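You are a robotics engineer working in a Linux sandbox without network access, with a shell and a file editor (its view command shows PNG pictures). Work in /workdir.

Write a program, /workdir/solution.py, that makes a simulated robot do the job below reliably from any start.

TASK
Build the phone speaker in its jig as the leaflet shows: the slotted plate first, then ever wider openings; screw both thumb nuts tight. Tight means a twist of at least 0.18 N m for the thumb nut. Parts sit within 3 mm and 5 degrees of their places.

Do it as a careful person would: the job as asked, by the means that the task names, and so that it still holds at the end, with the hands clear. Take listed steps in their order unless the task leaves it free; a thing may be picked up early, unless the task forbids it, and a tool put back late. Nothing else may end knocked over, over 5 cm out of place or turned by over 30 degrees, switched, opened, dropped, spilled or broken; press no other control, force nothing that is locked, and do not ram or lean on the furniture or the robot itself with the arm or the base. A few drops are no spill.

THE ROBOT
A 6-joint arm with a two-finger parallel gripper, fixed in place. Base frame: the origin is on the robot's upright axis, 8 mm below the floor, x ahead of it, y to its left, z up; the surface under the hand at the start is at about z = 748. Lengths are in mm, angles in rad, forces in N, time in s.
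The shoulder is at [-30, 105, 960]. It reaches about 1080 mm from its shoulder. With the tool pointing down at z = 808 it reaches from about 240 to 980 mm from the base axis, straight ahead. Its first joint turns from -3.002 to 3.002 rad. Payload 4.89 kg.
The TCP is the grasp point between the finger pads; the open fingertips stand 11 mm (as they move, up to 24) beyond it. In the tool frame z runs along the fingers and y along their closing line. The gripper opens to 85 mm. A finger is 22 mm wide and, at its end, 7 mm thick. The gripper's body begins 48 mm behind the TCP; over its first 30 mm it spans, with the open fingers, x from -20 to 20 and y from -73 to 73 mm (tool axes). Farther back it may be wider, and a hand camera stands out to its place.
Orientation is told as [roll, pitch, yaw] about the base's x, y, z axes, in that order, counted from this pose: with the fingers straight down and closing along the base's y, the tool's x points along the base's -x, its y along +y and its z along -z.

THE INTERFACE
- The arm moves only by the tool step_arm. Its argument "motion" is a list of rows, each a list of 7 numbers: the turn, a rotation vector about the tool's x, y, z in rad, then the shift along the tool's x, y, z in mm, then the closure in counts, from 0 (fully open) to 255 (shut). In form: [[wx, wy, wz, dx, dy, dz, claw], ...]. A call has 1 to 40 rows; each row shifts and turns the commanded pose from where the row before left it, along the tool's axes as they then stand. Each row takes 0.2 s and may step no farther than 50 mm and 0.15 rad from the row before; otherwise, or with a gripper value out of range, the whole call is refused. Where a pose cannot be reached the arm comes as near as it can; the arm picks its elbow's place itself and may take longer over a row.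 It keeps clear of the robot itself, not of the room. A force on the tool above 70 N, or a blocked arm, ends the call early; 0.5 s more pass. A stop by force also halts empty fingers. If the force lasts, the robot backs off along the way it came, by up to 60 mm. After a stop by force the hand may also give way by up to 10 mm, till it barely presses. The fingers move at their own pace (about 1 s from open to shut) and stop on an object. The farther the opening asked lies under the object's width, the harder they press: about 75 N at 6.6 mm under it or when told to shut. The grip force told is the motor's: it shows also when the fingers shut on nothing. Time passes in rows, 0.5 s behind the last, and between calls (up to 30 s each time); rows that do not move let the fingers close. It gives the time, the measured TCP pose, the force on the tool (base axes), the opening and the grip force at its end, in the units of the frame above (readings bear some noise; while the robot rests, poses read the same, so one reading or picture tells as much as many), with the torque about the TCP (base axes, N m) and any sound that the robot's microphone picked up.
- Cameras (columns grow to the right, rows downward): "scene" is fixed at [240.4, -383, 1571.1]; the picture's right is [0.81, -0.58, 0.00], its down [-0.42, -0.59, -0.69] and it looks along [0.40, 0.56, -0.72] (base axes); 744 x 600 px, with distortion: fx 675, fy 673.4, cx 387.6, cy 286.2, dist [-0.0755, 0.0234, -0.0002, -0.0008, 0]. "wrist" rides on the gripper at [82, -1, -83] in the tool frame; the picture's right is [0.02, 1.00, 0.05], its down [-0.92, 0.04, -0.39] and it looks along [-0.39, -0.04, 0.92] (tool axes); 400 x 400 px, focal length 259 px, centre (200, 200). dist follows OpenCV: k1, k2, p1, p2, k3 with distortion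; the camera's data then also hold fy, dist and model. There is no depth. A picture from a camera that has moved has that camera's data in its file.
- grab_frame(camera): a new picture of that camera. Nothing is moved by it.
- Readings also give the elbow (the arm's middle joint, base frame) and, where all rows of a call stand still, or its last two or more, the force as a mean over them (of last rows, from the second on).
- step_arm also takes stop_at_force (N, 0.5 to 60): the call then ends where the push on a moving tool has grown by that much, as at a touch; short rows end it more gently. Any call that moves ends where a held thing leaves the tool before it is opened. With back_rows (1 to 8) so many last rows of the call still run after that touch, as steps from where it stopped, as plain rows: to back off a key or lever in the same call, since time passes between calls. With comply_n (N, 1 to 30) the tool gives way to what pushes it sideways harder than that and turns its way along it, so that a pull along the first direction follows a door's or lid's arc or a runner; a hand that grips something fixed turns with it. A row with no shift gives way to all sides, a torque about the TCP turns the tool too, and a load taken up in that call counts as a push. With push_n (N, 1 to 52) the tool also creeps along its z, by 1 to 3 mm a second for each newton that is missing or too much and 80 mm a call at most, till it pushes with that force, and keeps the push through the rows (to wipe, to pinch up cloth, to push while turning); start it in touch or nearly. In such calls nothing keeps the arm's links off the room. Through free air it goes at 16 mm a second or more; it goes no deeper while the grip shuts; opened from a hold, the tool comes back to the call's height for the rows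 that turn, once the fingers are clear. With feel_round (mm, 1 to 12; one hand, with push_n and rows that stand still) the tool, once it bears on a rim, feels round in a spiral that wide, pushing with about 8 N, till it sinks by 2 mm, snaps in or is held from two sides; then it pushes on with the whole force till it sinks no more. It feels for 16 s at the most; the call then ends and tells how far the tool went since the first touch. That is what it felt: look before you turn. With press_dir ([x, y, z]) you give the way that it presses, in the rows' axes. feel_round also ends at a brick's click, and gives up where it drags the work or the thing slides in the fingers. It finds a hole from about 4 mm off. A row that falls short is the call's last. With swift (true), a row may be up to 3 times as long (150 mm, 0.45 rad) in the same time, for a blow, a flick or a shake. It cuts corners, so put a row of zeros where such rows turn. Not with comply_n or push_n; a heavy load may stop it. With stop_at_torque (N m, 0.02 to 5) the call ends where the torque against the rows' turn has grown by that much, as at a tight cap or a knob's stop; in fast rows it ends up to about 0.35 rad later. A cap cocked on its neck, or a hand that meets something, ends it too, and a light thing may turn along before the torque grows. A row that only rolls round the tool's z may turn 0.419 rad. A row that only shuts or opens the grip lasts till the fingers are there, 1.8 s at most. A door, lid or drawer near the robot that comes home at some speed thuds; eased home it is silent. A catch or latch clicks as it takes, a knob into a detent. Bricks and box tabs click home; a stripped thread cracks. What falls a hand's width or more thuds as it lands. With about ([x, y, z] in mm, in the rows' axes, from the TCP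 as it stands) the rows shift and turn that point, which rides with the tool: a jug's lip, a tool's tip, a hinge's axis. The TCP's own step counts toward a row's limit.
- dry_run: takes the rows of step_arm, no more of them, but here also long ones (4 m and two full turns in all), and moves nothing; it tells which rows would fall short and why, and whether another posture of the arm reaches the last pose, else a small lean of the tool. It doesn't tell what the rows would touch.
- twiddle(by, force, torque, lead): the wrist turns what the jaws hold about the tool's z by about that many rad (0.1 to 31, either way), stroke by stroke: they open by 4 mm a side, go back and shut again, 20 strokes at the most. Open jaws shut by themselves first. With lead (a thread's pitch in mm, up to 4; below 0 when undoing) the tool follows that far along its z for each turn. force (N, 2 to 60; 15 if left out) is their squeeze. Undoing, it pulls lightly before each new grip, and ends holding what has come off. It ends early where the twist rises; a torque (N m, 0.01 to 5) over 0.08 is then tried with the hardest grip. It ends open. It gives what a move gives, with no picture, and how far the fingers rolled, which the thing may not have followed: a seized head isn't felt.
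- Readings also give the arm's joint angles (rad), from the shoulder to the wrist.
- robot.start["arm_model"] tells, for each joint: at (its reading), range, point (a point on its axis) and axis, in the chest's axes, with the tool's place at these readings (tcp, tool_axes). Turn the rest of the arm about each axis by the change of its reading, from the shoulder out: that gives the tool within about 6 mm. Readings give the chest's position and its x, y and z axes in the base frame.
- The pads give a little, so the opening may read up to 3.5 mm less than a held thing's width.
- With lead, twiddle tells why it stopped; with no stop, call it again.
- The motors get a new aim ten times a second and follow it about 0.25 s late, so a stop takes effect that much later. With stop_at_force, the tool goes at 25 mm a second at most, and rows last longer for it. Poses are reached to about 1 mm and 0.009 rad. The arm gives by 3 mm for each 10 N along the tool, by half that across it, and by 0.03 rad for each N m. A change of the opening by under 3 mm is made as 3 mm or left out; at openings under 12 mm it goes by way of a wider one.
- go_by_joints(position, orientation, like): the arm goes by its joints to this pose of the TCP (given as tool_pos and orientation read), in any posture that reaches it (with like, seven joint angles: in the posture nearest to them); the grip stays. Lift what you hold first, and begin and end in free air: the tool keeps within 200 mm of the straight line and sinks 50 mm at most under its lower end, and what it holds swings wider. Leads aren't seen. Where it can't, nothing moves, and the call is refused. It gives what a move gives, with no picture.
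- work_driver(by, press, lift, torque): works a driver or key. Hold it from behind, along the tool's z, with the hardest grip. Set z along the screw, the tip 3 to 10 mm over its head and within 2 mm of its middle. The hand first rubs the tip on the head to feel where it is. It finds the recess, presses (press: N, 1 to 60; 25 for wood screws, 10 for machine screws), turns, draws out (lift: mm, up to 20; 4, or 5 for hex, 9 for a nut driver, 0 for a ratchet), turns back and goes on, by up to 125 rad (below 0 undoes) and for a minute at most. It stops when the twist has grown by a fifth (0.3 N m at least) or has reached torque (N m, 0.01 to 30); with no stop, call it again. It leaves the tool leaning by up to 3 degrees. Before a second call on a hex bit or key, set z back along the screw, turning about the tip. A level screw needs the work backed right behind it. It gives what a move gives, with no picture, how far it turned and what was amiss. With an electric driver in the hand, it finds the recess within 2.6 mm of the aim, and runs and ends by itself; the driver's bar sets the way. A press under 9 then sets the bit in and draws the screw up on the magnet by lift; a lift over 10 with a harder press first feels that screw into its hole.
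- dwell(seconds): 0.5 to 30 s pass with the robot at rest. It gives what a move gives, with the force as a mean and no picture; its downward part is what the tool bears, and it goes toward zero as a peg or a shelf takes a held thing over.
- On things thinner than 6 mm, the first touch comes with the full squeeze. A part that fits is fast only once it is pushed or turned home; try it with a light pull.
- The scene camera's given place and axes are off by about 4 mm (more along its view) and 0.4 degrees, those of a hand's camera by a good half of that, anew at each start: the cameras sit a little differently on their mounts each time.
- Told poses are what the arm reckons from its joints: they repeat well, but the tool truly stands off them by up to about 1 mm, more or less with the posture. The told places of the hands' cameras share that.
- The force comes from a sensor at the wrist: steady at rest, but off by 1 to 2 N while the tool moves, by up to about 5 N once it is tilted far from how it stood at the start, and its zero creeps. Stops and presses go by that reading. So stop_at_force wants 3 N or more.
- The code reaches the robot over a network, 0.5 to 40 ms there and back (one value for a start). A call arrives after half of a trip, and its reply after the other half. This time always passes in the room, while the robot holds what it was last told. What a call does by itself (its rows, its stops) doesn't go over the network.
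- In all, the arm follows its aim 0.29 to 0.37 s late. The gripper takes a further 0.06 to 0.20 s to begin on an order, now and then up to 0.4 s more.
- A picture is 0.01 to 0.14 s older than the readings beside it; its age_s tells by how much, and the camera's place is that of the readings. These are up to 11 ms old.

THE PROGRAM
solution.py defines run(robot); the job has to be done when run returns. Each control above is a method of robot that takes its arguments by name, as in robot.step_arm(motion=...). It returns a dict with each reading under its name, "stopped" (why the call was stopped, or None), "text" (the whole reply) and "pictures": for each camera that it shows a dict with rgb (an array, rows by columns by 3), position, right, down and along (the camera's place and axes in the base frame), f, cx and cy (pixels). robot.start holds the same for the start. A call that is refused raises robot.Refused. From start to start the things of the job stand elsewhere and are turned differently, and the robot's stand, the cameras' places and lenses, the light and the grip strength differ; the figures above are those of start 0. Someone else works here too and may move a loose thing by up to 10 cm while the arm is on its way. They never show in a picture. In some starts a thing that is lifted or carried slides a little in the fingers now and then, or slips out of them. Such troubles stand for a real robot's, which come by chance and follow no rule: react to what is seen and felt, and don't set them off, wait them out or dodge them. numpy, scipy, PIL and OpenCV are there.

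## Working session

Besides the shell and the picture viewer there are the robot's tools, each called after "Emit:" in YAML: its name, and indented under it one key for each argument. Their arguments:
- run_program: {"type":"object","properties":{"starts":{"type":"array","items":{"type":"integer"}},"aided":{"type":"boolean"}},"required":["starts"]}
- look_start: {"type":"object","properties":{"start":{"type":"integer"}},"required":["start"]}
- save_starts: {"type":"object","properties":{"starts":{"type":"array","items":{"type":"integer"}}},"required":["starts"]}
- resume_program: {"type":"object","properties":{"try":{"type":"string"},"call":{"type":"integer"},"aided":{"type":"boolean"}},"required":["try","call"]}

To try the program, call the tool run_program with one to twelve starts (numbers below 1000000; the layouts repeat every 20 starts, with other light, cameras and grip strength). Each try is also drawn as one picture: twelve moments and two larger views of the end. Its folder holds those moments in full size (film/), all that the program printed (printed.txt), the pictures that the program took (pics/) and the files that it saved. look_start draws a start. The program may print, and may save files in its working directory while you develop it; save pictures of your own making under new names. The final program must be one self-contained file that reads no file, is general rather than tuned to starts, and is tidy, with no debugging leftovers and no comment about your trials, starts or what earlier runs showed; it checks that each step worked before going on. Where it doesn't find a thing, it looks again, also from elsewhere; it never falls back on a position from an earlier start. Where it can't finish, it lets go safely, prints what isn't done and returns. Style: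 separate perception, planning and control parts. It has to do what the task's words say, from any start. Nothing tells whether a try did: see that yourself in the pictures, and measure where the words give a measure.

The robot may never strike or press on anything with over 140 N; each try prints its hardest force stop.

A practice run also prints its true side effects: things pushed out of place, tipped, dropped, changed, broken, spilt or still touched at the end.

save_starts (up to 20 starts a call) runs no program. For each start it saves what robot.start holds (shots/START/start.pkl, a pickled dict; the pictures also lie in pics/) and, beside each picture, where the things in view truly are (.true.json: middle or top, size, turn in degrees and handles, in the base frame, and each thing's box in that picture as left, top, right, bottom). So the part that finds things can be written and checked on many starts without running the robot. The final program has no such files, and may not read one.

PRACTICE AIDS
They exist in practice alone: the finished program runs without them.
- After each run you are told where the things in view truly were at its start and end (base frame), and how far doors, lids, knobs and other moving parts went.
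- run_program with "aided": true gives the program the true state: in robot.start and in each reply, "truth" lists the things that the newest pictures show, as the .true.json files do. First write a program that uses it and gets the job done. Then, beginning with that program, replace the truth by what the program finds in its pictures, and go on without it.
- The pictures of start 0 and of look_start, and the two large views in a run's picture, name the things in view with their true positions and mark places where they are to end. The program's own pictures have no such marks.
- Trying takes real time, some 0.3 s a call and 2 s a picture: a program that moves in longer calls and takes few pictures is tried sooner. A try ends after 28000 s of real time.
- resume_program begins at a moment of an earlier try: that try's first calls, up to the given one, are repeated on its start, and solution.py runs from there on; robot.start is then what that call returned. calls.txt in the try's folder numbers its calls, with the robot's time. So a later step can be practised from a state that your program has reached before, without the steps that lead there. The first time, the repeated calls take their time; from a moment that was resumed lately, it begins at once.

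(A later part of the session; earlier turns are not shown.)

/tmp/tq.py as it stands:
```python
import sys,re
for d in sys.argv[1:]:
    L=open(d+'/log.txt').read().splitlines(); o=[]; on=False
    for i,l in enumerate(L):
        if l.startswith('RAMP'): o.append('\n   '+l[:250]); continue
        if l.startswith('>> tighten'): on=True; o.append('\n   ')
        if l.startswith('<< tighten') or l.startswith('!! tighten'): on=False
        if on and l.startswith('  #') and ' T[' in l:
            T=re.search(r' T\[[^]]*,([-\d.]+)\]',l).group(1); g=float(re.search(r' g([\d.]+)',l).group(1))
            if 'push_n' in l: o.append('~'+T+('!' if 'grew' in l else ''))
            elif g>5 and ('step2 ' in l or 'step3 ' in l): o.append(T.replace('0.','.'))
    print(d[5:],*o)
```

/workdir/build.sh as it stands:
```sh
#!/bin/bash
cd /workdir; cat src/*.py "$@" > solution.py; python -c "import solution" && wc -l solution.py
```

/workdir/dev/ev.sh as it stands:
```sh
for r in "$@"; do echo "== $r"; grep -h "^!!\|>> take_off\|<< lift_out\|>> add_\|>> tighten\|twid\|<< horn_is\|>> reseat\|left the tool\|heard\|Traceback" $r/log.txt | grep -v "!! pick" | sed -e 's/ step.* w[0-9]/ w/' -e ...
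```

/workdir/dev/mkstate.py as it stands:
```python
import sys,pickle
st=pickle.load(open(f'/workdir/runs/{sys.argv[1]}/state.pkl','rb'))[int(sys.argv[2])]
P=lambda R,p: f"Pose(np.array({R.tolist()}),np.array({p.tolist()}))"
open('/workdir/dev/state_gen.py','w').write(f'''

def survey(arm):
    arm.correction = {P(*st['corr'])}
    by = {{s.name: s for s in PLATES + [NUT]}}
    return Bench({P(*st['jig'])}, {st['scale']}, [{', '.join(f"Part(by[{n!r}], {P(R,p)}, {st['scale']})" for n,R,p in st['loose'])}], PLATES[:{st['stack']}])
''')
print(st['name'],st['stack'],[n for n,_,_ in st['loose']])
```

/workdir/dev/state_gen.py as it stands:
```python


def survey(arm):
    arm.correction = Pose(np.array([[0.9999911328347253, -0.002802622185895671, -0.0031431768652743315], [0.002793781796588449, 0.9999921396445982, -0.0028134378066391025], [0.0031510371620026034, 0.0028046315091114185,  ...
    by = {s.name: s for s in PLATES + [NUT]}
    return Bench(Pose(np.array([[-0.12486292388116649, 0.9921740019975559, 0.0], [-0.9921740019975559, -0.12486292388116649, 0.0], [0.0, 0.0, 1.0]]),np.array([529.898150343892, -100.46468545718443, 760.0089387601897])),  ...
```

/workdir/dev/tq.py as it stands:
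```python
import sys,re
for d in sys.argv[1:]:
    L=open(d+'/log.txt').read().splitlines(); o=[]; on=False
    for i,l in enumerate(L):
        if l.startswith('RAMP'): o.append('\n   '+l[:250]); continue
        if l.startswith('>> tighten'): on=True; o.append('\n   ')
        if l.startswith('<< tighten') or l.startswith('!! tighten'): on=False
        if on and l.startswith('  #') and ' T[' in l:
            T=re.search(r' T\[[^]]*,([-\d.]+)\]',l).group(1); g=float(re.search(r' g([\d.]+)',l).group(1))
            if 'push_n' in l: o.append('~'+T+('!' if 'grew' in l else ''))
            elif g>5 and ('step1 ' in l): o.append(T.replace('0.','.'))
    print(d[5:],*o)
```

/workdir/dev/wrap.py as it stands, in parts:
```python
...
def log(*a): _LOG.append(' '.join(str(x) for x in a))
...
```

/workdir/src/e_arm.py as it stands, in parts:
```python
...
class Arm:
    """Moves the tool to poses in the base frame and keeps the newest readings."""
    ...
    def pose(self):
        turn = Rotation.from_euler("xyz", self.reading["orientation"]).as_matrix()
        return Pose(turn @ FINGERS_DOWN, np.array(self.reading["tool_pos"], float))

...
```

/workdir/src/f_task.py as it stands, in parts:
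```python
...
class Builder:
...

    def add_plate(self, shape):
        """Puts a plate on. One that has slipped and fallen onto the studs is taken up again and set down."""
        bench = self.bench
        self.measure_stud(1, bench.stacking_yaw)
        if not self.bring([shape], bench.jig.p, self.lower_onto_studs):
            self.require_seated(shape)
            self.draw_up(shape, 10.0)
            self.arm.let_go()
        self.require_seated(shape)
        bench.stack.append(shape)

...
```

Emit:
run_program:
  starts: [136,137,138,139,140,141,142,143,144,145]

```text
start 136: the program ran to its end; ended at 658 s after 408 calls; force stops 0; side effects: none; picture: runs/032_start136/film.png
truly, at the start (base frame, mm): phone slot plate middle [737.0, 176.0, 780.0], turned -89.0 degrees; horn plate middle [826.0, -207.0, 779.0], turned 87.0 degrees; horn plate middle [824.0, -7.0, 779.0], turned -83.0 degrees; horn plate middle [825.0, 164.0, 779.0], turned -94.0 degrees; horn plate middle [661.0, -216.0, 779.0], turned 76.0 degrees; horn plate middle [638.0, 197.0, 779.0], turned -99.0 degrees; horn plate middle [744.0, -208.0, 779.0], turned -89.0 degrees; horn plate middle [747.0, -16.0, 779.0], turned -89.0 degrees; thumb nut middle [690.0, 318.0, 774.0], turned -166.0 degrees; thumb nut middle [719.0, -318.0, 774.0], turned 10.0 degrees; speaker back middle [652.0, -17.0, 812.0], turned -89.0 degrees; grey project board middle [736.0, -16.0, 762.0], turned -89.0 degrees
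truly, at the end (base frame, mm): phone slot plate middle [652.0, -18.0, 785.0], turned -90.0 degrees; horn plate middle [652.0, -17.0, 794.0], turned 90.0 degrees; horn plate middle [652.0, -17.0, 803.0], turned -90.0 degrees; horn plate middle [652.0, -17.0, 811.0], turned -89.0 degrees; horn plate middle [652.0, -18.0, 820.0], turned 91.0 degrees; horn plate middle [652.0, -17.0, 828.0], turned -90.0 degrees; horn plate middle [652.0, -17.0, 836.0], turned -90.0 degrees; horn plate middle [651.0, -17.0, 845.0], turned -90.0 degrees; thumb nut middle [651.0, 45.0, 855.0], turned -60.0 degrees; thumb nut middle [652.0, -80.0, 855.0], turned 149.0 degrees; speaker back middle [652.0, -17.0, 812.0], turned -90.0 degrees; grey project board middle [736.0, -16.0, 762.0], turned -89.0 degrees; speaker leaflet middle [994.0, 6.0, 882.0], turned -90.0 degrees
The speaker is built and both thumb nuts are tight.

start 137: the program ran to its end; ended at 1059 s after 676 calls; force stops 0; side effects: none; picture: runs/032_start137/film.png
truly, at the start (base frame, mm): phone slot plate middle [627.0, 249.0, 780.0], turned 80.0 degrees; horn plate middle [815.0, 7.0, 779.0], turned 82.0 degrees; horn plate middle [827.0, -169.0, 779.0], turned -90.0 degrees; horn plate middle [822.0, 229.0, 779.0], turned 78.0 degrees; horn plate middle [635.0, -170.0, 779.0], turned -90.0 degrees; horn plate middle [738.0, 222.0, 779.0], turned -89.0 degrees; horn plate middle [731.0, -170.0, 779.0], turned -90.0 degrees; horn plate middle [736.0, 33.0, 779.0], turned -90.0 degrees; thumb nut middle [672.0, 378.0, 774.0], turned 114.0 degrees; thumb nut middle [661.0, -301.0, 774.0], turned 125.0 degrees; speaker back middle [636.0, 33.0, 814.0], turned -90.0 degrees; grey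 project board middle [725.0, 33.0, 762.0], turned -90.0 degrees
truly, at the end (base frame, mm): phone slot plate middle [636.0, 33.0, 785.0], turned -90.0 degrees; horn plate middle [636.0, 32.0, 795.0], turned 90.0 degrees; horn plate middle [636.0, 33.0, 804.0], turned -90.0 degrees; horn plate middle [636.0, 33.0, 813.0], turned 90.0 degrees; horn plate middle [635.0, 33.0, 822.0], turned -90.0 degrees; horn plate middle [636.0, 33.0, 831.0], turned -90.0 degrees; horn plate middle [636.0, 33.0, 839.0], turned -90.0 degrees; horn plate middle [636.0, 33.0, 848.0], turned -90.0 degrees; thumb nut middle [636.0, -34.0, 860.0], turned -126.0 degrees; thumb nut middle [636.0, 99.0, 860.0], turned -160.0 degrees; speaker back middle [636.0, 33.0, 814.0], turned -90.0 degrees; grey project board middle [725.0, 33.0, 762.0], turned -90.0 degrees; speaker leaflet middle [982.0, 56.0, 881.0], turned -92.0 degrees
The speaker is built and both thumb nuts are tight.

start 138: the program ran to its end; ended at 767 s after 489 calls; force stops 0; side effects: none; picture: runs/032_start138/film.png
truly, at the start (base frame, mm): phone slot plate middle [639.0, -199.0, 765.0], turned -95.0 degrees; horn plate middle [744.0, -237.0, 766.0], turned 49.0 degrees; horn plate middle [555.0, -590.0, 766.0], turned 56.0 degrees; horn plate middle [690.0, -463.0, 766.0], turned -130.0 degrees; horn plate middle [479.0, -569.0, 766.0], turned 57.0 degrees; horn plate middle [390.0, -516.0, 765.0], turned -141.0 degrees; horn plate middle [804.0, -298.0, 766.0], turned 58.0 degrees; horn plate middle [613.0, -408.0, 766.0], turned -129.0 degrees; thumb nut middle [773.0, -104.0, 761.0], turned 110.0 degrees; thumb nut middle [388.0, -629.0, 761.0], turned 157.0 degrees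; speaker back middle [536.0, -346.0, 800.0], turned -129.0 degrees
truly, at the end (base frame, mm): phone slot plate middle [536.0, -345.0, 772.0], turned -130.0 degrees; horn plate middle [536.0, -345.0, 782.0], turned 50.0 degrees; horn plate middle [536.0, -345.0, 790.0], turned 50.0 degrees; horn plate middle [537.0, -346.0, 799.0], turned -130.0 degrees; horn plate middle [537.0, -346.0, 808.0], turned 50.0 degrees; horn plate middle [537.0, -346.0, 817.0], turned -130.0 degrees; horn plate middle [537.0, -345.0, 825.0], turned 50.0 degrees; horn plate middle [536.0, -346.0, 834.0], turned -129.0 degrees; thumb nut middle [578.0, -296.0, 845.0], turned 69.0 degrees; thumb nut middle [495.0, -396.0, 845.0], turned 158.0 degrees; speaker back middle [536.0, -346.0, 800.0], turned -129.0 degrees; grey project board middle [604.0, -401.0, 749.0], turned -129.0 degrees; speaker leaflet middle [780.0, -586.0, 868.0], turned -128.0 degrees
The speaker is built and both thumb nuts are tight.

start 139: the program ran to its end; ended at 777 s after 515 calls; force stops 0; side effects: none; picture: runs/032_start139/film.png
truly, at the start (base frame, mm): phone slot plate middle [734.0, 61.0, 769.0], turned -83.0 degrees; horn plate middle [705.0, -131.0, 767.0], turned 90.0 degrees; horn plate middle [719.0, 254.0, 767.0], turned 76.0 degrees; horn plate middle [617.0, -114.0, 767.0], turned -108.0 degrees; horn plate middle [827.0, 65.0, 767.0], turned -105.0 degrees; horn plate middle [806.0, 273.0, 767.0], turned -92.0 degrees; horn plate middle [804.0, -116.0, 767.0], turned 98.0 degrees; horn plate middle [627.0, 250.0, 766.0], turned -95.0 degrees; thumb nut middle [708.0, 376.0, 763.0], turned -53.0 degrees; thumb nut middle [664.0, -263.0, 763.0],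 turned -92.0 degrees
truly, at the end (base frame, mm): phone slot plate middle [634.0, 77.0, 773.0], turned -93.0 degrees; horn plate middle [634.0, 77.0, 783.0], turned 87.0 degrees; horn plate middle [634.0, 77.0, 792.0], turned 87.0 degrees; horn plate middle [634.0, 77.0, 800.0], turned -93.0 degrees; horn plate middle [634.0, 77.0, 809.0], turned -93.0 degrees; horn plate middle [634.0, 77.0, 817.0], turned -92.0 degrees; horn plate middle [634.0, 77.0, 826.0], turned 87.0 degrees; horn plate middle [634.0, 77.0, 835.0], turned -93.0 degrees; thumb nut middle [636.0, 141.0, 846.0], turned 159.0 degrees; thumb nut middle [631.0, 12.0, 846.0], turned 162.0 degrees; speaker back middle [634.0, 76.0, 802.0], turned -93.0 degrees; grey project board middle [720.0, 73.0, 751.0], turned -92.0 degrees; speaker leaflet middle [980.0, 149.0, 870.0], turned -92.0 degrees
The speaker is built and both thumb nuts are tight.

start 140: the program ran to its end; ended at 762 s after 487 calls; force stops 0; side effects: none; picture: runs/032_start140/film.png
truly, at the start (base frame, mm): phone slot plate middle [744.0, 349.0, 780.0], turned -74.0 degrees; horn plate middle [846.0, -62.0, 777.0], turned -68.0 degrees; horn plate middle [554.0, 290.0, 776.0], turned 139.0 degrees; horn plate middle [637.0, -73.0, 778.0], turned -56.0 degrees; horn plate middle [740.0, -66.0, 778.0], turned -76.0 degrees; horn plate middle [655.0, 343.0, 778.0], turned -73.0 degrees; horn plate middle [812.0, 161.0, 778.0], turned -88.0 degrees; horn plate middle [712.0, 142.0, 778.0], turned -77.0 degrees; thumb nut middle [591.0, 446.0, 774.0], turned 56.0 degrees; thumb nut middle [714.0, -204.0, 774.0], turned 5.0 degrees; speaker back middle [614.0, 120.0, 813.0], turned -77.0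 degrees
truly, at the end (base frame, mm): phone slot plate middle [614.0, 120.0, 785.0], turned -78.0 degrees; horn plate middle [615.0, 120.0, 795.0], turned -78.0 degrees; horn plate middle [614.0, 119.0, 803.0], turned 102.0 degrees; horn plate middle [614.0, 121.0, 812.0], turned 102.0 degrees; horn plate middle [614.0, 120.0, 821.0], turned -78.0 degrees; horn plate middle [614.0, 120.0, 830.0], turned -78.0 degrees; horn plate middle [614.0, 120.0, 839.0], turned -78.0 degrees; horn plate middle [614.0, 120.0, 847.0], turned -78.0 degrees; thumb nut middle [600.0, 184.0, 859.0], turned -72.0 degrees; thumb nut middle [628.0, 56.0, 859.0], turned -99.0 degrees; speaker back middle [614.0, 120.0, 813.0], turned -78.0 degrees; grey project board middle [700.0, 139.0, 762.0], turned -77.0 degrees; speaker leaflet middle [955.0, 166.0, 881.0], turned -79.0 degrees
The speaker is built and both thumb nuts are tight.

start 141: the program ran to its end; ended at 620 s after 380 calls; force stops 0; side effects: none; picture: runs/032_start141/film.png
truly, at the start (base frame, mm): phone slot plate middle [583.0, 377.0, 781.0], turned 84.0 degrees; horn plate middle [751.0, 12.0, 780.0], turned 82.0 degrees; horn plate middle [505.0, 378.0, 780.0], turned -88.0 degrees; horn plate middle [731.0, 192.0, 780.0], turned -79.0 degrees; horn plate middle [541.0, -21.0, 780.0], turned 119.0 degrees; horn plate middle [701.0, 392.0, 780.0], turned 103.0 degrees; horn plate middle [624.0, 192.0, 780.0], turned -92.0 degrees; horn plate middle [662.0, -18.0, 780.0], turned 82.0 degrees; thumb nut middle [519.0, 492.0, 776.0], turned 83.0 degrees; thumb nut middle [616.0, -116.0, 776.0], turned 49.0 degrees; speaker back middle [531.0, 171.0, 815.0], turned -83.0 degrees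; grey project board middle [618.0, 182.0, 763.0], turned -83.0 degrees; speaker leaflet middle [874.0, 248.0, 882.0], turned -84.0 degrees
truly, at the end (base frame, mm): phone slot plate middle [531.0, 171.0, 786.0], turned -83.0 degrees; horn plate middle [531.0, 171.0, 796.0], turned 97.0 degrees; horn plate middle [531.0, 171.0, 805.0], turned -83.0 degrees; horn plate middle [531.0, 171.0, 814.0], turned -83.0 degrees; horn plate middle [531.0, 171.0, 823.0], turned -83.0 degrees; horn plate middle [531.0, 171.0, 831.0], turned 97.0 degrees; horn plate middle [531.0, 171.0, 840.0], turned -83.0 degrees; horn plate middle [531.0, 171.0, 849.0], turned 97.0 degrees; thumb nut middle [523.0, 236.0, 860.0], turned 156.0 degrees; thumb nut middle [539.0, 106.0, 860.0], turned 137.0 degrees; speaker back middle [531.0, 171.0, 815.0], turned -83.0 degrees; grey project board middle [618.0, 182.0, 763.0], turned -83.0 degrees; speaker leaflet middle [874.0, 248.0, 882.0], turned -84.0 degrees
The speaker is built and both thumb nuts are tight.

start 142: the program ran to its end; ended at 643 s after 405 calls; force stops 0; side effects: none; picture: runs/032_start142/film.png
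truly, at the start (base frame, mm): phone slot plate middle [824.0, -111.0, 762.0], turned -93.0 degrees; horn plate middle [749.0, 83.0, 761.0], turned 61.0 degrees; horn plate middle [836.0, 74.0, 761.0], turned 71.0 degrees; horn plate middle [584.0, -305.0, 761.0], turned 87.0 degrees; horn plate middle [792.0, -338.0, 761.0], turned -101.0 degrees; horn plate middle [645.0, 100.0, 761.0], turned -105.0 degrees; horn plate middle [707.0, -312.0, 761.0], turned 89.0 degrees; horn plate middle [728.0, -118.0, 761.0], turned -98.0 degrees; thumb nut middle [726.0, 195.0, 756.0], turned -66.0 degrees; thumb nut middle [652.0, -424.0, 756.0], turned -26.0 degrees; speaker back middle [629.0, -104.0, 796.0], turned -98.0 degrees; grey project board middle [716.0, -116.0, 744.0], turned -98.0 degrees
truly, at the end (base frame, mm): phone slot plate middle [628.0, -104.0, 767.0], turned -98.0 degrees; horn plate middle [628.0, -104.0, 777.0], turned 82.0 degrees; horn plate middle [628.0, -104.0, 786.0], turned 82.0 degrees; horn plate middle [628.0, -104.0, 795.0], turned 82.0 degrees; horn plate middle [628.0, -104.0, 804.0], turned -98.0 degrees; horn plate middle [628.0, -104.0, 813.0], turned -98.0 degrees; horn plate middle [628.0, -105.0, 822.0], turned 82.0 degrees; horn plate middle [629.0, -105.0, 830.0], turned -98.0 degrees; thumb nut middle [638.0, -39.0, 842.0], turned -60.0 degrees; thumb nut middle [619.0, -169.0, 842.0], turned 35.0 degrees; speaker back middle [628.0, -104.0, 796.0], turned -98.0 degrees; grey project board middle [716.0, -116.0, 744.0], turned -98.0 degrees; speaker leaflet middle [988.0, -71.0, 863.0], turned -99.0 degrees
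The speaker is built and both thumb nuts are tight.

start 143: the program ran to its end; ended at 716 s after 440 calls; force stops 0; side effects: none; picture: runs/032_start143/film.png
truly, at the start (base frame, mm): phone slot plate middle [643.0, 81.0, 761.0], turned -97.0 degrees; horn plate middle [697.0, -316.0, 760.0], turned 64.0 degrees; horn plate middle [561.0, 101.0, 760.0], turned -100.0 degrees; horn plate middle [485.0, -275.0, 758.0], turned -124.0 degrees; horn plate middle [703.0, -94.0, 760.0], turned -106.0 degrees; horn plate middle [733.0, 69.0, 760.0], turned -97.0 degrees; horn plate middle [602.0, -291.0, 760.0], turned 79.0 degrees; horn plate middle [625.0, -111.0, 760.0], turned -97.0 degrees; thumb nut middle [603.0, 211.0, 756.0], turned -114.0 degrees; thumb nut middle [550.0, -422.0, 756.0], turned -92.0 degrees; speaker back middle [530.0, -99.0, 794.0], turned -97.0 degrees; grey project board middle [614.0, -110.0, 744.0], turned -97.0 degrees
truly, at the end (base frame, mm): phone slot plate middle [530.0, -99.0, 766.0], turned -98.0 degrees; horn plate middle [530.0, -100.0, 776.0], turned 82.0 degrees; horn plate middle [530.0, -100.0, 784.0], turned -97.0 degrees; horn plate middle [530.0, -99.0, 793.0], turned -98.0 degrees; horn plate middle [530.0, -100.0, 801.0], turned -98.0 degrees; horn plate middle [530.0, -99.0, 810.0], turned -98.0 degrees; horn plate middle [530.0, -99.0, 818.0], turned 82.0 degrees; horn plate middle [530.0, -100.0, 826.0], turned -98.0 degrees; thumb nut middle [538.0, -37.0, 837.0], turned -146.0 degrees; thumb nut middle [522.0, -162.0, 837.0], turned -82.0 degrees; speaker back middle [530.0, -100.0, 794.0], turned -98.0 degrees; grey project board middle [614.0, -110.0, 744.0], turned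 -97.0 degrees; speaker leaflet middle [865.0, -149.0, 864.0], turned -97.0 degrees
The speaker is built and both thumb nuts are tight.

start 144: the program ran to its end; ended at 805 s after 565 calls; force stops 0; side effects: none; picture: runs/032_start144/film.png
truly, at the start (base frame, mm): phone slot plate middle [499.0, 763.0, 768.0], turned -31.0 degrees; horn plate middle [753.0, 449.0, 766.0], turned 116.0 degrees; horn plate middle [656.0, 378.0, 766.0], turned -45.0 degrees; horn plate middle [375.0, 635.0, 766.0], turned -42.0 degrees; horn plate middle [611.0, 316.0, 766.0], turned 136.0 degrees; horn plate middle [618.0, 584.0, 766.0], turned 126.0 degrees; horn plate middle [445.0, 687.0, 766.0], turned 144.0 degrees; horn plate middle [555.0, 542.0, 766.0], turned -53.0 degrees; thumb nut middle [312.0, 751.0, 762.0], turned -175.0 degrees; thumb nut middle [698.0, 239.0, 762.0], turned -56.0 degrees
truly, at the end (base frame, mm): phone slot plate middle [474.0, 483.0, 773.0], turned -54.0 degrees; horn plate middle [474.0, 483.0, 783.0], turned 126.0 degrees; horn plate middle [474.0, 483.0, 792.0], turned -54.0 degrees; horn plate middle [474.0, 483.0, 800.0], turned -54.0 degrees; horn plate middle [475.0, 483.0, 809.0], turned 126.0 degrees; horn plate middle [474.0, 483.0, 818.0], turned 126.0 degrees; horn plate middle [474.0, 483.0, 827.0], turned 126.0 degrees; horn plate middle [474.0, 483.0, 836.0], turned -54.0 degrees; thumb nut middle [435.0, 536.0, 847.0], turned -151.0 degrees; thumb nut middle [513.0, 429.0, 847.0], turned -30.0 degrees; speaker back middle [474.0, 483.0, 802.0], turned -54.0 degrees; grey project board middle [546.0, 536.0, 749.0], turned -53.0 degrees; speaker leaflet middle [740.0, 711.0, 868.0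], turned -53.0 degrees
The speaker is built and both thumb nuts are tight.

start 145: the program ran to its end; ended at 758 s after 440 calls; force stops 0; side effects: none; picture: runs/032_start145/film.png
truly, at the start (base frame, mm): phone slot plate middle [763.0, 136.0, 773.0], turned 152.0 degrees; horn plate middle [846.0, 184.0, 772.0], turned 137.0 degrees; horn plate middle [473.0, 416.0, 772.0], turned -56.0 degrees; horn plate middle [735.0, 359.0, 772.0], turned -56.0 degrees; horn plate middle [557.0, 480.0, 772.0], turned -69.0 degrees; horn plate middle [682.0, 66.0, 770.0], turned 144.0 degrees; horn plate middle [636.0, 515.0, 772.0], turned 102.0 degrees; horn plate middle [665.0, 311.0, 772.0], turned -56.0 degrees; thumb nut middle [456.0, 522.0, 768.0], turned -69.0 degrees; speaker back middle [585.0, 256.0, 806.0], turned -56.0 degrees
truly, at the end (base frame, mm): phone slot plate middle [584.0, 255.0, 778.0], turned -56.0 degrees; horn plate middle [584.0, 256.0, 788.0], turned -56.0 degrees; horn plate middle [584.0, 256.0, 797.0], turned -56.0 degrees; horn plate middle [585.0, 256.0, 805.0], turned -56.0 degrees; horn plate middle [584.0, 256.0, 814.0], turned -56.0 degrees; horn plate middle [584.0, 255.0, 822.0], turned -56.0 degrees; horn plate middle [584.0, 256.0, 831.0], turned 124.0 degrees; horn plate middle [584.0, 256.0, 839.0], turned -56.0 degrees; thumb nut middle [620.0, 203.0, 850.0], turned 65.0 degrees; thumb nut middle [549.0, 309.0, 850.0], turned -62.0 degrees; speaker back middle [584.0, 256.0, 806.0], turned -56.0 degrees; grey project board middle [655.0, 304.0, 756.0], turned -56.0 degrees; speaker leaflet middle [889.0, 410.0, 875.0], turned -55.0 degrees
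The speaker is built and both thumb nuts are tight.
```

```bash
cd /workdir && rm -rf bak/src_032 && cp -r src bak/src_032 && sh dev/ev.sh runs/032_* | sed -e 's/!! require_seated FAILED[^;]*;//g' -e 's/!! add_[a-z]* FAILED[^;]*;//g' -e 's/add_plate //g' -e 's/horn_is_empty True ;//g' | cut -c1-900; python dev/tq.py runs/032_* | cut -c1-200
```

```text
== runs/032_start136
[slotted plate];[p1];[p2];[p3];[p4];[p5];[p6];[p7];add_nut [1];add_nut [-1];tighten_nut [1];tighten_nut [-1];
== runs/032_start137
[slotted plate];[p1];[p2];[p3];[p4];[p5];[p6];[p7];add_nut [1];!! refit FAILED the thumb nut is not where it was seen;add_nut [1];add_nut [-1];  #288 t422.6 w8.4 g0.0 heard: thud | stopped in row 9: the held thing left the tool;!! start_thread FAILED stopped in row 9: the held thing left the tool;add_nut [-1];add_nut [-1];add_nut [-1];tighten_nut [1];tighten_nut [-1];
== runs/032_start138
[slotted plate];[p1];[p2];[p3];[p4];[p5];[p6];[p7];add_nut [1];add_nut [-1];tighten_nut [1];tighten_nut [-1];
== runs/032_start139
[slotted plate];[p1];[p2];  #82 t124.3 w6.7 g0.0 heard: thud | stopped in row 7: the held thing left the tool;!! lower_onto_studs FAILED stopped in row 7: the held thing left the tool;[p2];  #100 t152.5 w4.5 g0.2 stopped in row 5: the held thing left the tool;!! lower_onto_studs FAILED stopped in row 5: the held thing left the tool;[p2];[p3];[p4];[p5];[p6];[p7];add_nut [1];add_nut [-1];tighten_nut [1];tighten_nut [-1];
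== runs/032_start140
[slotted plate];[p1];[p2];[p3];[p4];[p5];[p6];[p7];add_nut [1];add_nut [-1];tighten_nut [1];tighten_nut [-1];
== runs/032_start141
[slotted plate];[p1];[p2];[p3];[p4];[p5];[p6];[p7];add_nut [1];add_nut [-1];tighten_nut [1];tighten_nut [-1];
== runs/032_start142
[slotted plate];[p1];[p2];  #76 t120.4 w8.0 g0.0 stopped in row 5: the held thing left the tool;!! lower_onto_studs FAILED stopped in row 5: the held thing left the tool;[p2];[p3];[p4];[p5];[p6];[p7];add_nut [1];add_nut [-1];tighten_nut [1];tighten_nut [-1];
== runs/032_start143
[slotted plate];[p1];[p2];[p3];  #109 t157.2 w5.5 g0.1 stopped in row 4: the held thing left the tool;!! lower_onto_studs FAILED stopped in row 4: the held thing left the tool;[p3];[p4];[p5];[p6];[p7];add_nut [1];  #244 t333.1 w6.9 g0.1 stopped in row 5: the held thing left the tool;!! start_thread FAILED stopped in row 5: the held thing left the tool;add_nut [1];add_nut [-1];tighten_nut [1];tighten_nut [-1];
== runs/032_start144
[slotted plate];[p1];[p2];[p3];[p4];[p5];[p6];[p7];add_nut [1];add_nut [-1];tighten_nut [1];tighten_nut [-1];
== runs/032_start145
[slotted plate];[p1];[p2];[p3];[p4];[p5];[p6];[p7];add_nut [1];!! refit FAILED the thumb nut is not where it was seen;add_nut [1];add_nut [-1];tighten_nut [1];tighten_nut [-1];
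032_start136 
    .0 ~0.02 -.01 ~0.02 -.02 ~0.02 -.01 ~0.01 -.01 ~0.01 .0 ~-0.12! .15 .18 .16 .19 .22 .19 .2 .22 .22 .24 .31 .28 .31 .33 .34 .35 .36 .38 .4 .4 .43 .47 
    .01 ~0.03 -.01 ~0.01 -.02 ~0.02 -.02 ~0.01 -.03 ~0.01 -.01 ~-0.17! .15 .16 .16 .2 .23 .15 .2 .26 .24 .31 .3 .26 .31 .36 .36 .28 .28 .33 .38 .45
032_start137 
    .0 ~0.01 .0 ~0.0 -.01 ~0.02 -.01 ~0.01 .0 ~0.01 -.02 ~0.07 -.03 ~-0.12! .07 .1 .11 .08 .09 .1 .09 .09 .1 .11 .12 .1 .1 .11 .11 .12 .15 .11 .11 .13 .14 .14 .13 .13 .15 .08 .14 .12 .13 .15 .13 .14 .
    -.02 ~0.01 .0 ~0.03 -.01 ~0.01 -.02 ~0.02 -.02 ~0.01 -.02 ~0.09! .06 .06 .09 .09 .07 -.04 ~-0.11! .06 .08 .11 .09 .07 .1 .11 .07 .1 .11 .11 .1 .11 .13 .1 .12 .12 .11 .11 .13 .13 .13 .11 .13 .14 .1
032_start138 
    .0 ~0.03 .02 ~0.03 -.02 ~0.02 .0 ~0.03 -.01 ~0.01 .02 ~-0.12! .08 .1 .12 .09 .11 .12 .11 .11 .12 .13 .13 .11 .13 .09 .12 .11 .1 .1 .11 .08 .13 .11 .09 .1 .11 .14 .1 .12 .13 .11 .15 .14 .15 .12 .17
    .01 ~0.02 .01 ~0.01 .0 ~0.01 -.01 ~0.02 -.01 ~0.02 .0 ~-0.09! .11 .12 .08 .09 .1 .12 .09 .09 .09 .09 .1 .08 .1 .13 .08 .14 .07 .08 .09 .15 .08 .1 .15 .12 .11 .17 .14 .13 .1 .11 .11 .1 .1 .11 .13 .
032_start139 
    .01 ~0.02 -.01 ~0.01 -.01 ~0.01 -.01 ~0.01 .01 ~-0.09! .06 .09 .08 .01 ~-0.11! .04 .09 .11 .1 .11 .1 .11 .11 .11 .11 .1 .11 .1 .1 .11 .09 .1 .1 .1 .13 .1 .12 .12 .13 .12 .13 .14 .12 .12 .14 .14 .1
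    .0 ~0.02 .02 ~0.01 .0 ~0.0 -.02 ~0.02 -.01 ~-0.05! .06 .08 .05 .06 .08 .08 .08 .08 .08 .07 .13 .07 .1 .08 .07 .07 .12 .08 .09 .09 .07 .13 .09 .09 .01 ~-0.08! .09 .1 .09 .11 .15 .13 .1 .1 .11 .11 .
032_start140 
    .01 ~0.02 .01 ~0.02 .01 ~0.02 .01 ~0.02 .0 ~0.02 .0 ~-0.08! .07 .09 .09 .11 .1 .1 .11 .12 .12 .13 .11 .1 .1 .1 .03 ~-0.11! .08 .11 .13 .14 .14 .14 .15 .14 .12 .13 .12 .14 .13 .12 .13 .14 .15 .16 .
    .02 ~0.03 .01 ~0.02 .01 ~0.03 .01 ~0.02 .01 ~0.02 .01 ~0.12 .03 ~-0.05! .09 .12 .09 .1 .1 .12 .13 .12 .11 .12 .16 .12 .15 .13 .13 .13 .16 .13 .16 .14 .15 .14 .17 .14 .15 .15 .16 .12 .18 .18 .18 .1
032_start141 
    .02 ~0.03 .01 ~0.03 .01 ~0.03 .0 ~0.04 .0 ~-0.14! .18 .18 .18 .21 .23 .23 .25 .25 .26 .27 .3 .34 .37 .37 .39 .4 .39 .45 .41 .46 
    .02 ~0.04 .01 ~0.03 .01 ~0.03 .03 ~0.04 .01 ~-0.15! .18 .22 .23 .25 .26 .19 .3 .32 .31 .26 .33 .35 .33 .43 .43 .46
032_start142 
    .0 ~0.03 .01 ~0.01 .0 ~0.03 .01 ~0.01 -.01 ~-0.13! .17 .03 .19 .16 .19 .2 .22 .26 .28 .33 .33 .34 .35 .38 .37 .43 .42 .43 .41 .43 .42 .39 .35 .35 .34 .29 .31 .2 .25 .44 .47 
    .0 ~0.04 -.01 ~0.03 -.01 ~0.02 .0 ~0.02 -.01 ~-0.18! .18 .22 .25 .17 .27 .23 .31 .34 .37 .25 .38 .37 .45
032_start143 
    .03 ~0.01 .02 ~0.0 .0 ~0.0 -.01 ~0.02 .0 ~-0.14! .2 .21 .23 .24 .25 .22 .27 .28 .32 .26 .33 .28 .33 .36 .34 .43 .42 .41 .45 
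    .04 ~0.04 .02 ~0.03 -.01 ~0.02 -.01 ~0.02 .02 ~-0.17! .2 .2 .23 .24 .16 .23 .28 .21 .22 .35 .36 .36 .36 .33 .38 .32 .3 .43 .42 .43 .42 .03 ~-0.06! .31 .61
032_start144 
    .0 ~0.01 .0 ~0.03 -.01 ~0.01 .0 ~0.02 -.02 ~-0.01 -.03 ~-0.07! .11 .11 .08 .08 .06 .09 .13 .1 .09 .08 .07 .07 .1 .09 .07 .09 .09 .09 .08 .12 .13 .1 .12 .11 .08 .11 .09 .13 .11 .1 .12 .1 .13 .1 .13
    .01 ~0.02 -.01 ~0.02 .01 ~0.01 .03 ~0.02 -.01 ~0.02 -.02 ~-0.05! .06 .09 .07 .06 .06 .07 .08 .06 .08 .08 .07 .08 .08 .07 .09 .09 .09 .12 .08 .08 .08 .09 .08 .09 .07 .08 .12 .1 .09 .07 .11 .09 .13 
032_start145 
    .05 ~0.05 .06 ~0.06 .03 ~0.05 .03 ~0.06 .03 ~0.05 .02 ~0.04 .03 ~-0.12! .22 .2 .21 .24 .21 .27 .22 .24 .26 .33 .27 .35 .38 .33 .41 .35 .45 .41 .45 .45 .43 .45 .39 .38 .35 .37 .3 .3 .3 .26 .26 .19 
    .04 ~0.05 .02 ~0.02 .02 ~0.04 .01 ~0.05 .01 ~0.05 .0 ~0.06 .04 ~-0.19! .26 .19 .32 .32 .31 .38 .32 .32 .42 .39 .45 .48
```

View /workdir/runs/032_start137/film.png

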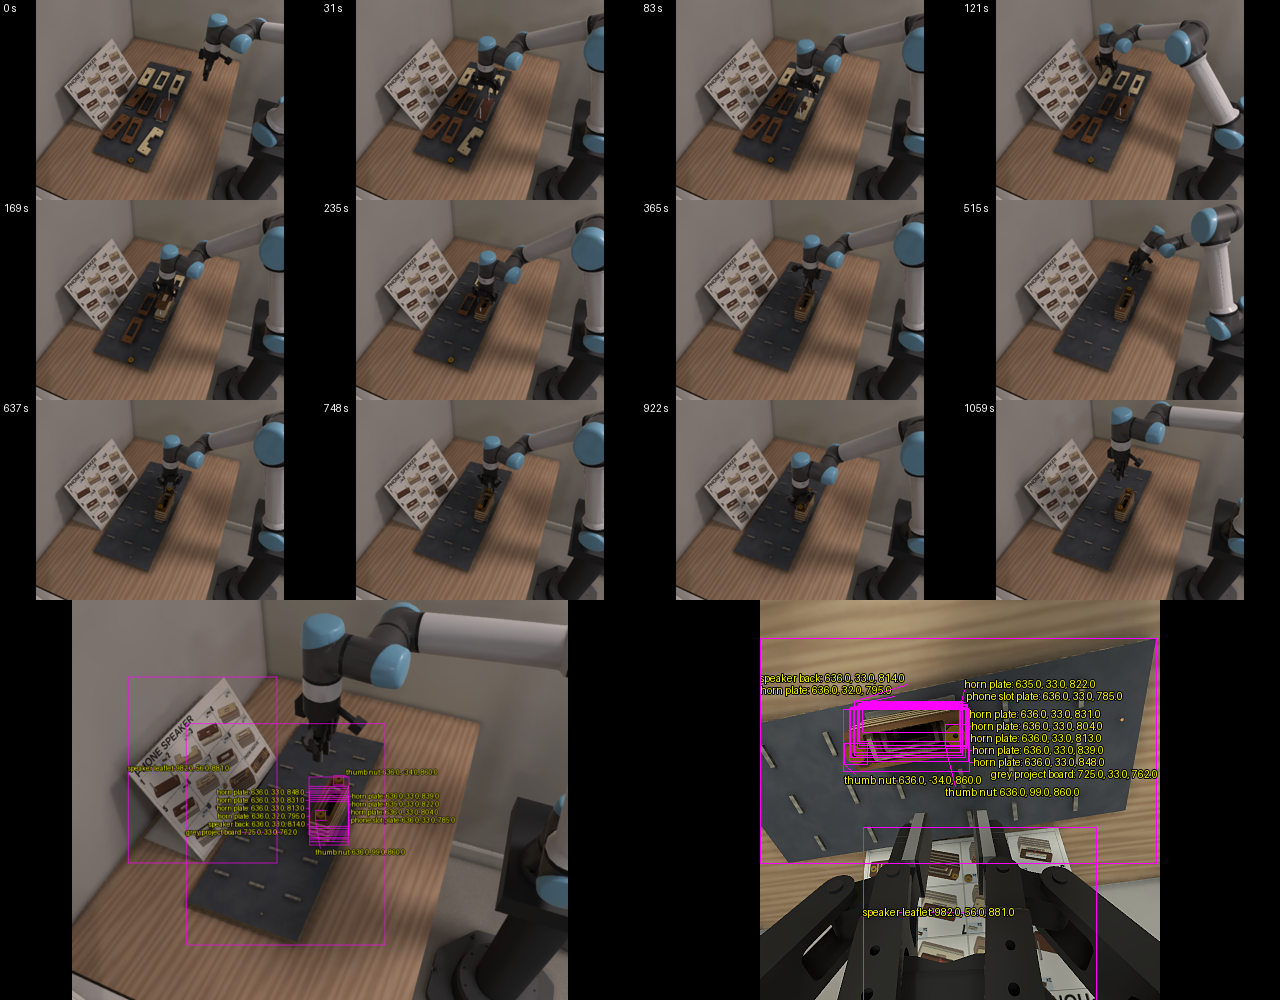

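```bash
cd /workdir && python dev/tq.py runs/032_* | awk '{ if (length($0)<20) print; else print "   n="NF" ..." substr($0, length($0)-95) }'; cat dev/seat.py | head -20
```

```text
032_start136 
   n=34 ....0 ~-0.12! .15 .18 .16 .19 .22 .19 .2 .22 .22 .24 .31 .28 .31 .33 .34 .35 .36 .38 .4 .4 .43 .47 
   n=32 ... ~0.01 -.01 ~-0.17! .15 .16 .16 .2 .23 .15 .2 .26 .24 .31 .3 .26 .31 .36 .36 .28 .28 .33 .38 .45
032_start137 
   n=119 ....29 .24 .22 .22 .27 .23 .24 .24 .24 .25 .24 .24 .26 .24 .25 .25 .28 .27 .26 .31 .29 .27 .27 .49 
   n=107 ...1 .29 .2 .24 .31 .27 .28 .26 .21 .24 .21 .19 .33 .24 .27 .32 .32 .21 .32 .37 .37 .36 .37 .39 .44
032_start138 
   n=84 ...16 .19 .16 .15 .12 .14 .13 .14 .17 .13 .13 -.02 ~-0.13! .06 .09 .12 .13 .12 .12 .15 .12 .11 .63 
   n=73 ...5 .15 .14 .13 .13 .13 .15 .15 .16 .17 .14 .16 .16 .19 .19 .18 .15 .13 .15 .15 .14 .16 .17 .4 1.0
032_start139 
   n=61 ....12 .13 .12 .13 .14 .12 .12 .14 .14 .15 .12 .11 .14 .14 .13 .13 .12 .12 .12 .13 .11 .12 .41 .54 
   n=76 ... .12 .12 .13 .12 .13 .13 .17 .13 .14 .28 .28 .24 .21 .18 .17 .15 .12 .08 .06 .01 .09 .22 .36 .51
032_start140 
   n=80 ....16 .13 .15 .14 .14 .15 .15 .15 .14 .15 .16 .16 .16 .15 .15 .14 .15 .15 .16 .16 .17 .16 .14 .84 
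   n=60 ...4 .17 .14 .15 .15 .16 .12 .18 .18 .18 .16 .18 .17 .19 .21 .19 .2 .18 .17 .19 .22 .19 .21 .22 .88
032_start141 
   n=30 ... ~0.04 .0 ~-0.14! .18 .18 .18 .21 .23 .23 .25 .25 .26 .27 .3 .34 .37 .37 .39 .4 .39 .45 .41 .46 
   n=26 ...3 .01 ~0.03 .03 ~0.04 .01 ~-0.15! .18 .22 .23 .25 .26 .19 .3 .32 .31 .26 .33 .35 .33 .43 .43 .46
032_start142 
   n=41 ... .26 .28 .33 .33 .34 .35 .38 .37 .43 .42 .43 .41 .43 .42 .39 .35 .35 .34 .29 .31 .2 .25 .44 .47 
   n=23 ... -.01 ~0.03 -.01 ~0.02 .0 ~0.02 -.01 ~-0.18! .18 .22 .25 .17 .27 .23 .31 .34 .37 .25 .38 .37 .45
032_start143 
   n=29 ....01 ~0.02 .0 ~-0.14! .2 .21 .23 .24 .25 .22 .27 .28 .32 .26 .33 .28 .33 .36 .34 .43 .42 .41 .45 
   n=35 ...2 .23 .24 .16 .23 .28 .21 .22 .35 .36 .36 .36 .33 .38 .32 .3 .43 .42 .43 .42 .03 ~-0.06! .31 .61
032_start144 
   n=108 ....12 .14 .15 .13 .13 .14 .15 .16 .16 .15 .15 .15 .15 .18 .18 .18 .15 .17 .16 .17 .17 .16 .39 .58 
   n=103 ...3 .15 .15 .18 .17 .14 .14 .14 .16 .15 .15 .18 .15 .15 .14 .12 .16 .17 .2 .13 .23 .17 .19 .33 .52
032_start145 
   n=52 ....33 .41 .35 .45 .41 .45 .45 .43 .45 .39 .38 .35 .37 .3 .3 .3 .26 .26 .19 .18 .13 .2 .34 .41 .49 
   n=26 ...2 ~0.04 .01 ~0.05 .01 ~0.05 .0 ~0.06 .04 ~-0.19! .26 .19 .32 .32 .31 .38 .32 .32 .42 .39 .45 .48
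exec(open('/workdir/dev/lib.py').read())
import re
ims=[]
for run in sys.argv[1:]:
    run=run.split('/')[-1]
    try: S,V,st=loadc(run)
    except Exception: continue
    L=open(f'runs/{run}/log.txt').read().split('\n')
    for i,l in enumerate(L):
        if l.startswith('>> is_seated'):
            name=l[l.index('[')+1:-1]
            j=next(k for k in range(i,len(L)) if ' shot ' in L[k]); n=int(L[j].split()[2])
            res=next(x for x in L[i+1:] if 'is_seated' in x).split()[-1]
            b=bench_of(state_at(st,S[n][0]-1)); seat=b.seat(BY[name]); v=V[n]
            p=fit_part([v],seat,(3.,2.,1.,.8)); o=seat.pose.inverse()@p.pose
            k=PLATES.index(BY[name]); below=b.seat(PLATES[k-1]) if k else Part(BACK,b.jig,b.scale)
            q=fit_part([v],below,(3.,2.,1.,.8)); oq=below.pose.inverse()@q.pose
            print(run,n,name.replace(' ','_'),res,f"{p.support:.2f} dz {o.p[2]:.1f} dxy {np.hypot(*o.p[:2]):.1f} pitch {o.R[2,0]:.3f} roll {o.R[2,1]:.3f} | below {q.support:.2f} dz {oq.p[2]:.1f}")
```

```bash
cd /workdir && grep -B3 ">> tighten_nut \[1\]" runs/032_start138/log.txt | grep shot; cat > dev/yaw.py <<'EOF'


# ---- practice only: logs the nuts' true turn while tightening ----
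_roll0 = Arm.roll
_YAW = dict(n=0)
def _roll(self, angle, step=0.35, **o):
    r = _roll0(self, angle, step, **o)
    _YAW['n'] += 1
    if o or _YAW['n'] % 8 == 0 or self.twist > 0.3:
        t = self.robot.grab_frame(camera='scene')['truth']
        log('YAW', round(np.degrees(self.pose.yaw), 1), 'z', self.pose.p[2], 'T', self.twist, [(x['yaw'], x['foot_top_z']) for x in t if 'nut' in x['name']], [x['yaw'] for x in t if 'back' in x['name']], max(x['foot_top_z'][1] for x in t if 'horn' in x['name']))
    return r
Arm.roll = _roll
EOF
n=$(grep -B3 ">> tighten_nut \[1\]" runs/032_start138/log.txt | grep shot | sed 's/.*#\([0-9]*\).*/\1/'); python dev/mkstate.py 032_start138 $n && ./build.sh dev/state_gen.py dev/yaw.py dev/wrap.py
```

```text
  #260 shot 67 wrist
nut_is_on 8 []
1845 solution.py
```

Emit:
resume_program:
  try: "032_start138"
  call: 260
  aided: true

```text
start 138: the program ran to its end; ended at 757 s after 248 calls; force stops 0; side effects: none; picture: runs/033_start138/film.png
truly, at the start (base frame, mm): phone slot plate middle [639.0, -199.0, 765.0], turned -95.0 degrees; horn plate middle [744.0, -237.0, 766.0], turned 49.0 degrees; horn plate middle [555.0, -590.0, 766.0], turned 56.0 degrees; horn plate middle [690.0, -463.0, 766.0], turned -130.0 degrees; horn plate middle [479.0, -569.0, 766.0], turned 57.0 degrees; horn plate middle [390.0, -516.0, 765.0], turned -141.0 degrees; horn plate middle [804.0, -298.0, 766.0], turned 58.0 degrees; horn plate middle [613.0, -408.0, 766.0], turned -129.0 degrees; thumb nut middle [773.0, -104.0, 761.0], turned 110.0 degrees; thumb nut middle [388.0, -629.0, 761.0], turned 157.0 degrees; speaker back middle [536.0, -346.0, 800.0], turned -129.0 degrees
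truly, at the end (base frame, mm): phone slot plate middle [536.0, -345.0, 772.0], turned -130.0 degrees; horn plate middle [536.0, -345.0, 782.0], turned 50.0 degrees; horn plate middle [536.0, -345.0, 790.0], turned 50.0 degrees; horn plate middle [537.0, -346.0, 799.0], turned -129.0 degrees; horn plate middle [537.0, -346.0, 808.0], turned 51.0 degrees; horn plate middle [537.0, -345.0, 817.0], turned -130.0 degrees; horn plate middle [537.0, -345.0, 825.0], turned 50.0 degrees; horn plate middle [536.0, -346.0, 834.0], turned -129.0 degrees; thumb nut middle [577.0, -295.0, 845.0], turned 58.0 degrees; thumb nut middle [495.0, -396.0, 845.0], turned 158.0 degrees; speaker back middle [536.0, -346.0, 800.0], turned -129.0 degrees; grey project board middle [604.0, -401.0, 749.0], turned -129.0 degrees; speaker leaflet middle [780.0, -586.0, 868.0], turned -128.0 degrees
The speaker is built and both thumb nuts are tight.
```

```bash
cd /workdir && grep "YAW\|>> screw_down" runs/033_start138/log.txt | sed 's/\.0\b//g' | cut -c1-120; grep -B7 "<< screw_down" runs/033_start138/log.txt | grep -v "YAW\|shot" | cut -c1-170
```

```text
>> screw_down [1]
YAW -38.8 z 871.5 T 0.01 [(-156, [844, 857]), (5, [843, 856])] [-129] 839
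YAW -38.8 z 869 T 0.02 [(-156, [844, 857]), (38, [842, 856])] [-129] 839
YAW -38.5 z 868.9 T 0.01 [(-156, [844, 857]), (72, [841, 855])] [-129] 839
YAW -38.9 z 868 T 0.03 [(-156, [844, 857]), (106, [840, 854])] [-129] 839
YAW -38.8 z 867.1 T 0.01 [(-156, [844, 857]), (139, [839, 853])] [-129] 839
YAW 23.8 z 866.3 T -0.15 [(-156, [844, 857]), (-125, [839, 852])] [-129] 839
YAW 21.2 z 866.3 T 0.12 [(-156, [844, 857]), (-128, [839, 852])] [-129] 839
YAW 7.4 z 866.3 T 0.13 [(-156, [844, 857]), (-141, [839, 852])] [-129] 839
YAW -6.2 z 866.3 T 0.11 [(-156, [844, 857]), (-155, [838, 852])] [-129] 839
YAW -20 z 866.2 T 0.14 [(-156, [844, 857]), (-169, [838, 852])] [-129] 839
YAW -33.9 z 866.2 T 0.14 [(-157, [844, 857]), (177, [838, 852])] [-129] 839
YAW -75 z 867.3 T -0.19 [(-156, [844, 857]), (171, [838, 852])] [-129] 839
YAW -80.8 z 867.3 T 0.11 [(-157, [844, 857]), (165, [838, 852])] [-129] 839
YAW -89.2 z 867.3 T 0.33 [(-157, [844, 857]), (157, [838, 852])] [-130] 839
YAW -90.3 z 867.3 T 0.59 [(-157, [844, 857]), (157, [838, 852])] [-130] 839
>> screw_down [-1]
YAW -26 z 871.6 T 0.01 [(-123, [843, 856]), (157, [838, 852])] [-129] 839
YAW -26.1 z 869.9 T 0.01 [(-91, [842, 856]), (157, [838, 852])] [-129] 839
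YAW -25.8 z 868.8 T 0.01 [(-58, [841, 855]), (157, [838, 852])] [-129] 840
YAW -26.4 z 868.7 T -0.01 [(-25, [840, 854]), (157, [838, 852])] [-129] 839
YAW -26.1 z 867.4 T 0.03 [(9, [839, 853]), (158, [838, 852])] [-129] 839
YAW 102.5 z 866.4 T -0.11 [(171, [839, 852]), (158, [838, 852])] [-129] 839
YAW 96.7 z 866.4 T 0.09 [(165, [839, 852]), (158, [838, 852])] [-129] 839
YAW 83.2 z 866.4 T 0.1 [(151, [839, 852]), (158, [838, 852])] [-129] 839
YAW 69.4 z 866.3 T 0.11 [(138, [839, 852]), (158, [838, 852])] [-129] 839
YAW 55.8 z 866.3 T 0.1 [(124, [839, 852]), (158, [838, 852])] [-129] 839
YAW 42.1 z 866.3 T 0.16 [(110, [839, 852]), (158, [838, 852])] [-130] 839
YAW 28.2 z 866.2 T 0.13 [(96, [839, 852]), (158, [838, 852])] [-130] 839
YAW 14.3 z 866.2 T 0.17 [(83, [839, 852]), (158, [838, 852])] [-130] 839
YAW 0.7 z 866.2 T 0.19 [(69, [838, 852]), (158, [838, 852])] [-129] 839
YAW -10.7 z 866.2 T 0.59 [(58, [838, 852]), (158, [838, 852])] [-130] 839
  #110 t564.8 step1  p[493.9,-397.4,867.3] o[0.001,0.0,1.584] F[-0.4,1.2,0.4] T[-0.2,0.01,0.33] w23.7 g80.1 
  #112 t565.7 step1  p[493.9,-397.4,867.3] o[0.0,0.0,1.566] F[0.0,1.0,0.1] T[-0.19,0.07,0.59] w23.2 g79.5 
  #114 t567.1 step1  p[493.9,-397.4,867.3] o[0.0,0.0,1.548] F[0.3,1.0,-0.4] T[-0.16,0.06,-0.01] w35.2 g0.0 mean force: [0.25,0.98,-0.16]
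<< screw_down None 
--
  #236 t741.9 step1  p[577.6,-296.5,866.2] o[-0.002,0.0,3.038] F[1.7,0.3,0.8] T[-0.21,0.16,0.19] w23.2 g84.9 
  #237 t742.8 step1  p[577.6,-296.6,866.1] o[-0.002,-0.002,3.005] F[0.5,0.1,-0.2] T[-0.15,0.03,0.22] w23.2 g85.8 
  #238 t743.7 step1  p[577.7,-296.6,866.1] o[-0.004,-0.002,2.972] F[1.0,0.7,0.6] T[-0.13,0.12,0.2] w23.2 g85.3 
  #239 t744.6 step1  p[577.4,-296.5,866.2] o[-0.002,0.002,2.955] F[1.4,0.1,0.5] T[-0.09,0.12,0.59] w23.2 g85.1 
  #241 t745.9 step1  p[577.5,-296.5,866.2] o[-0.002,0.002,2.937] F[0.9,0.9,-0.1] T[-0.15,0.15,-0.01] w35.2 g0.0 mean force: [0.86,0.69,0.13]
<< screw_down None 
```

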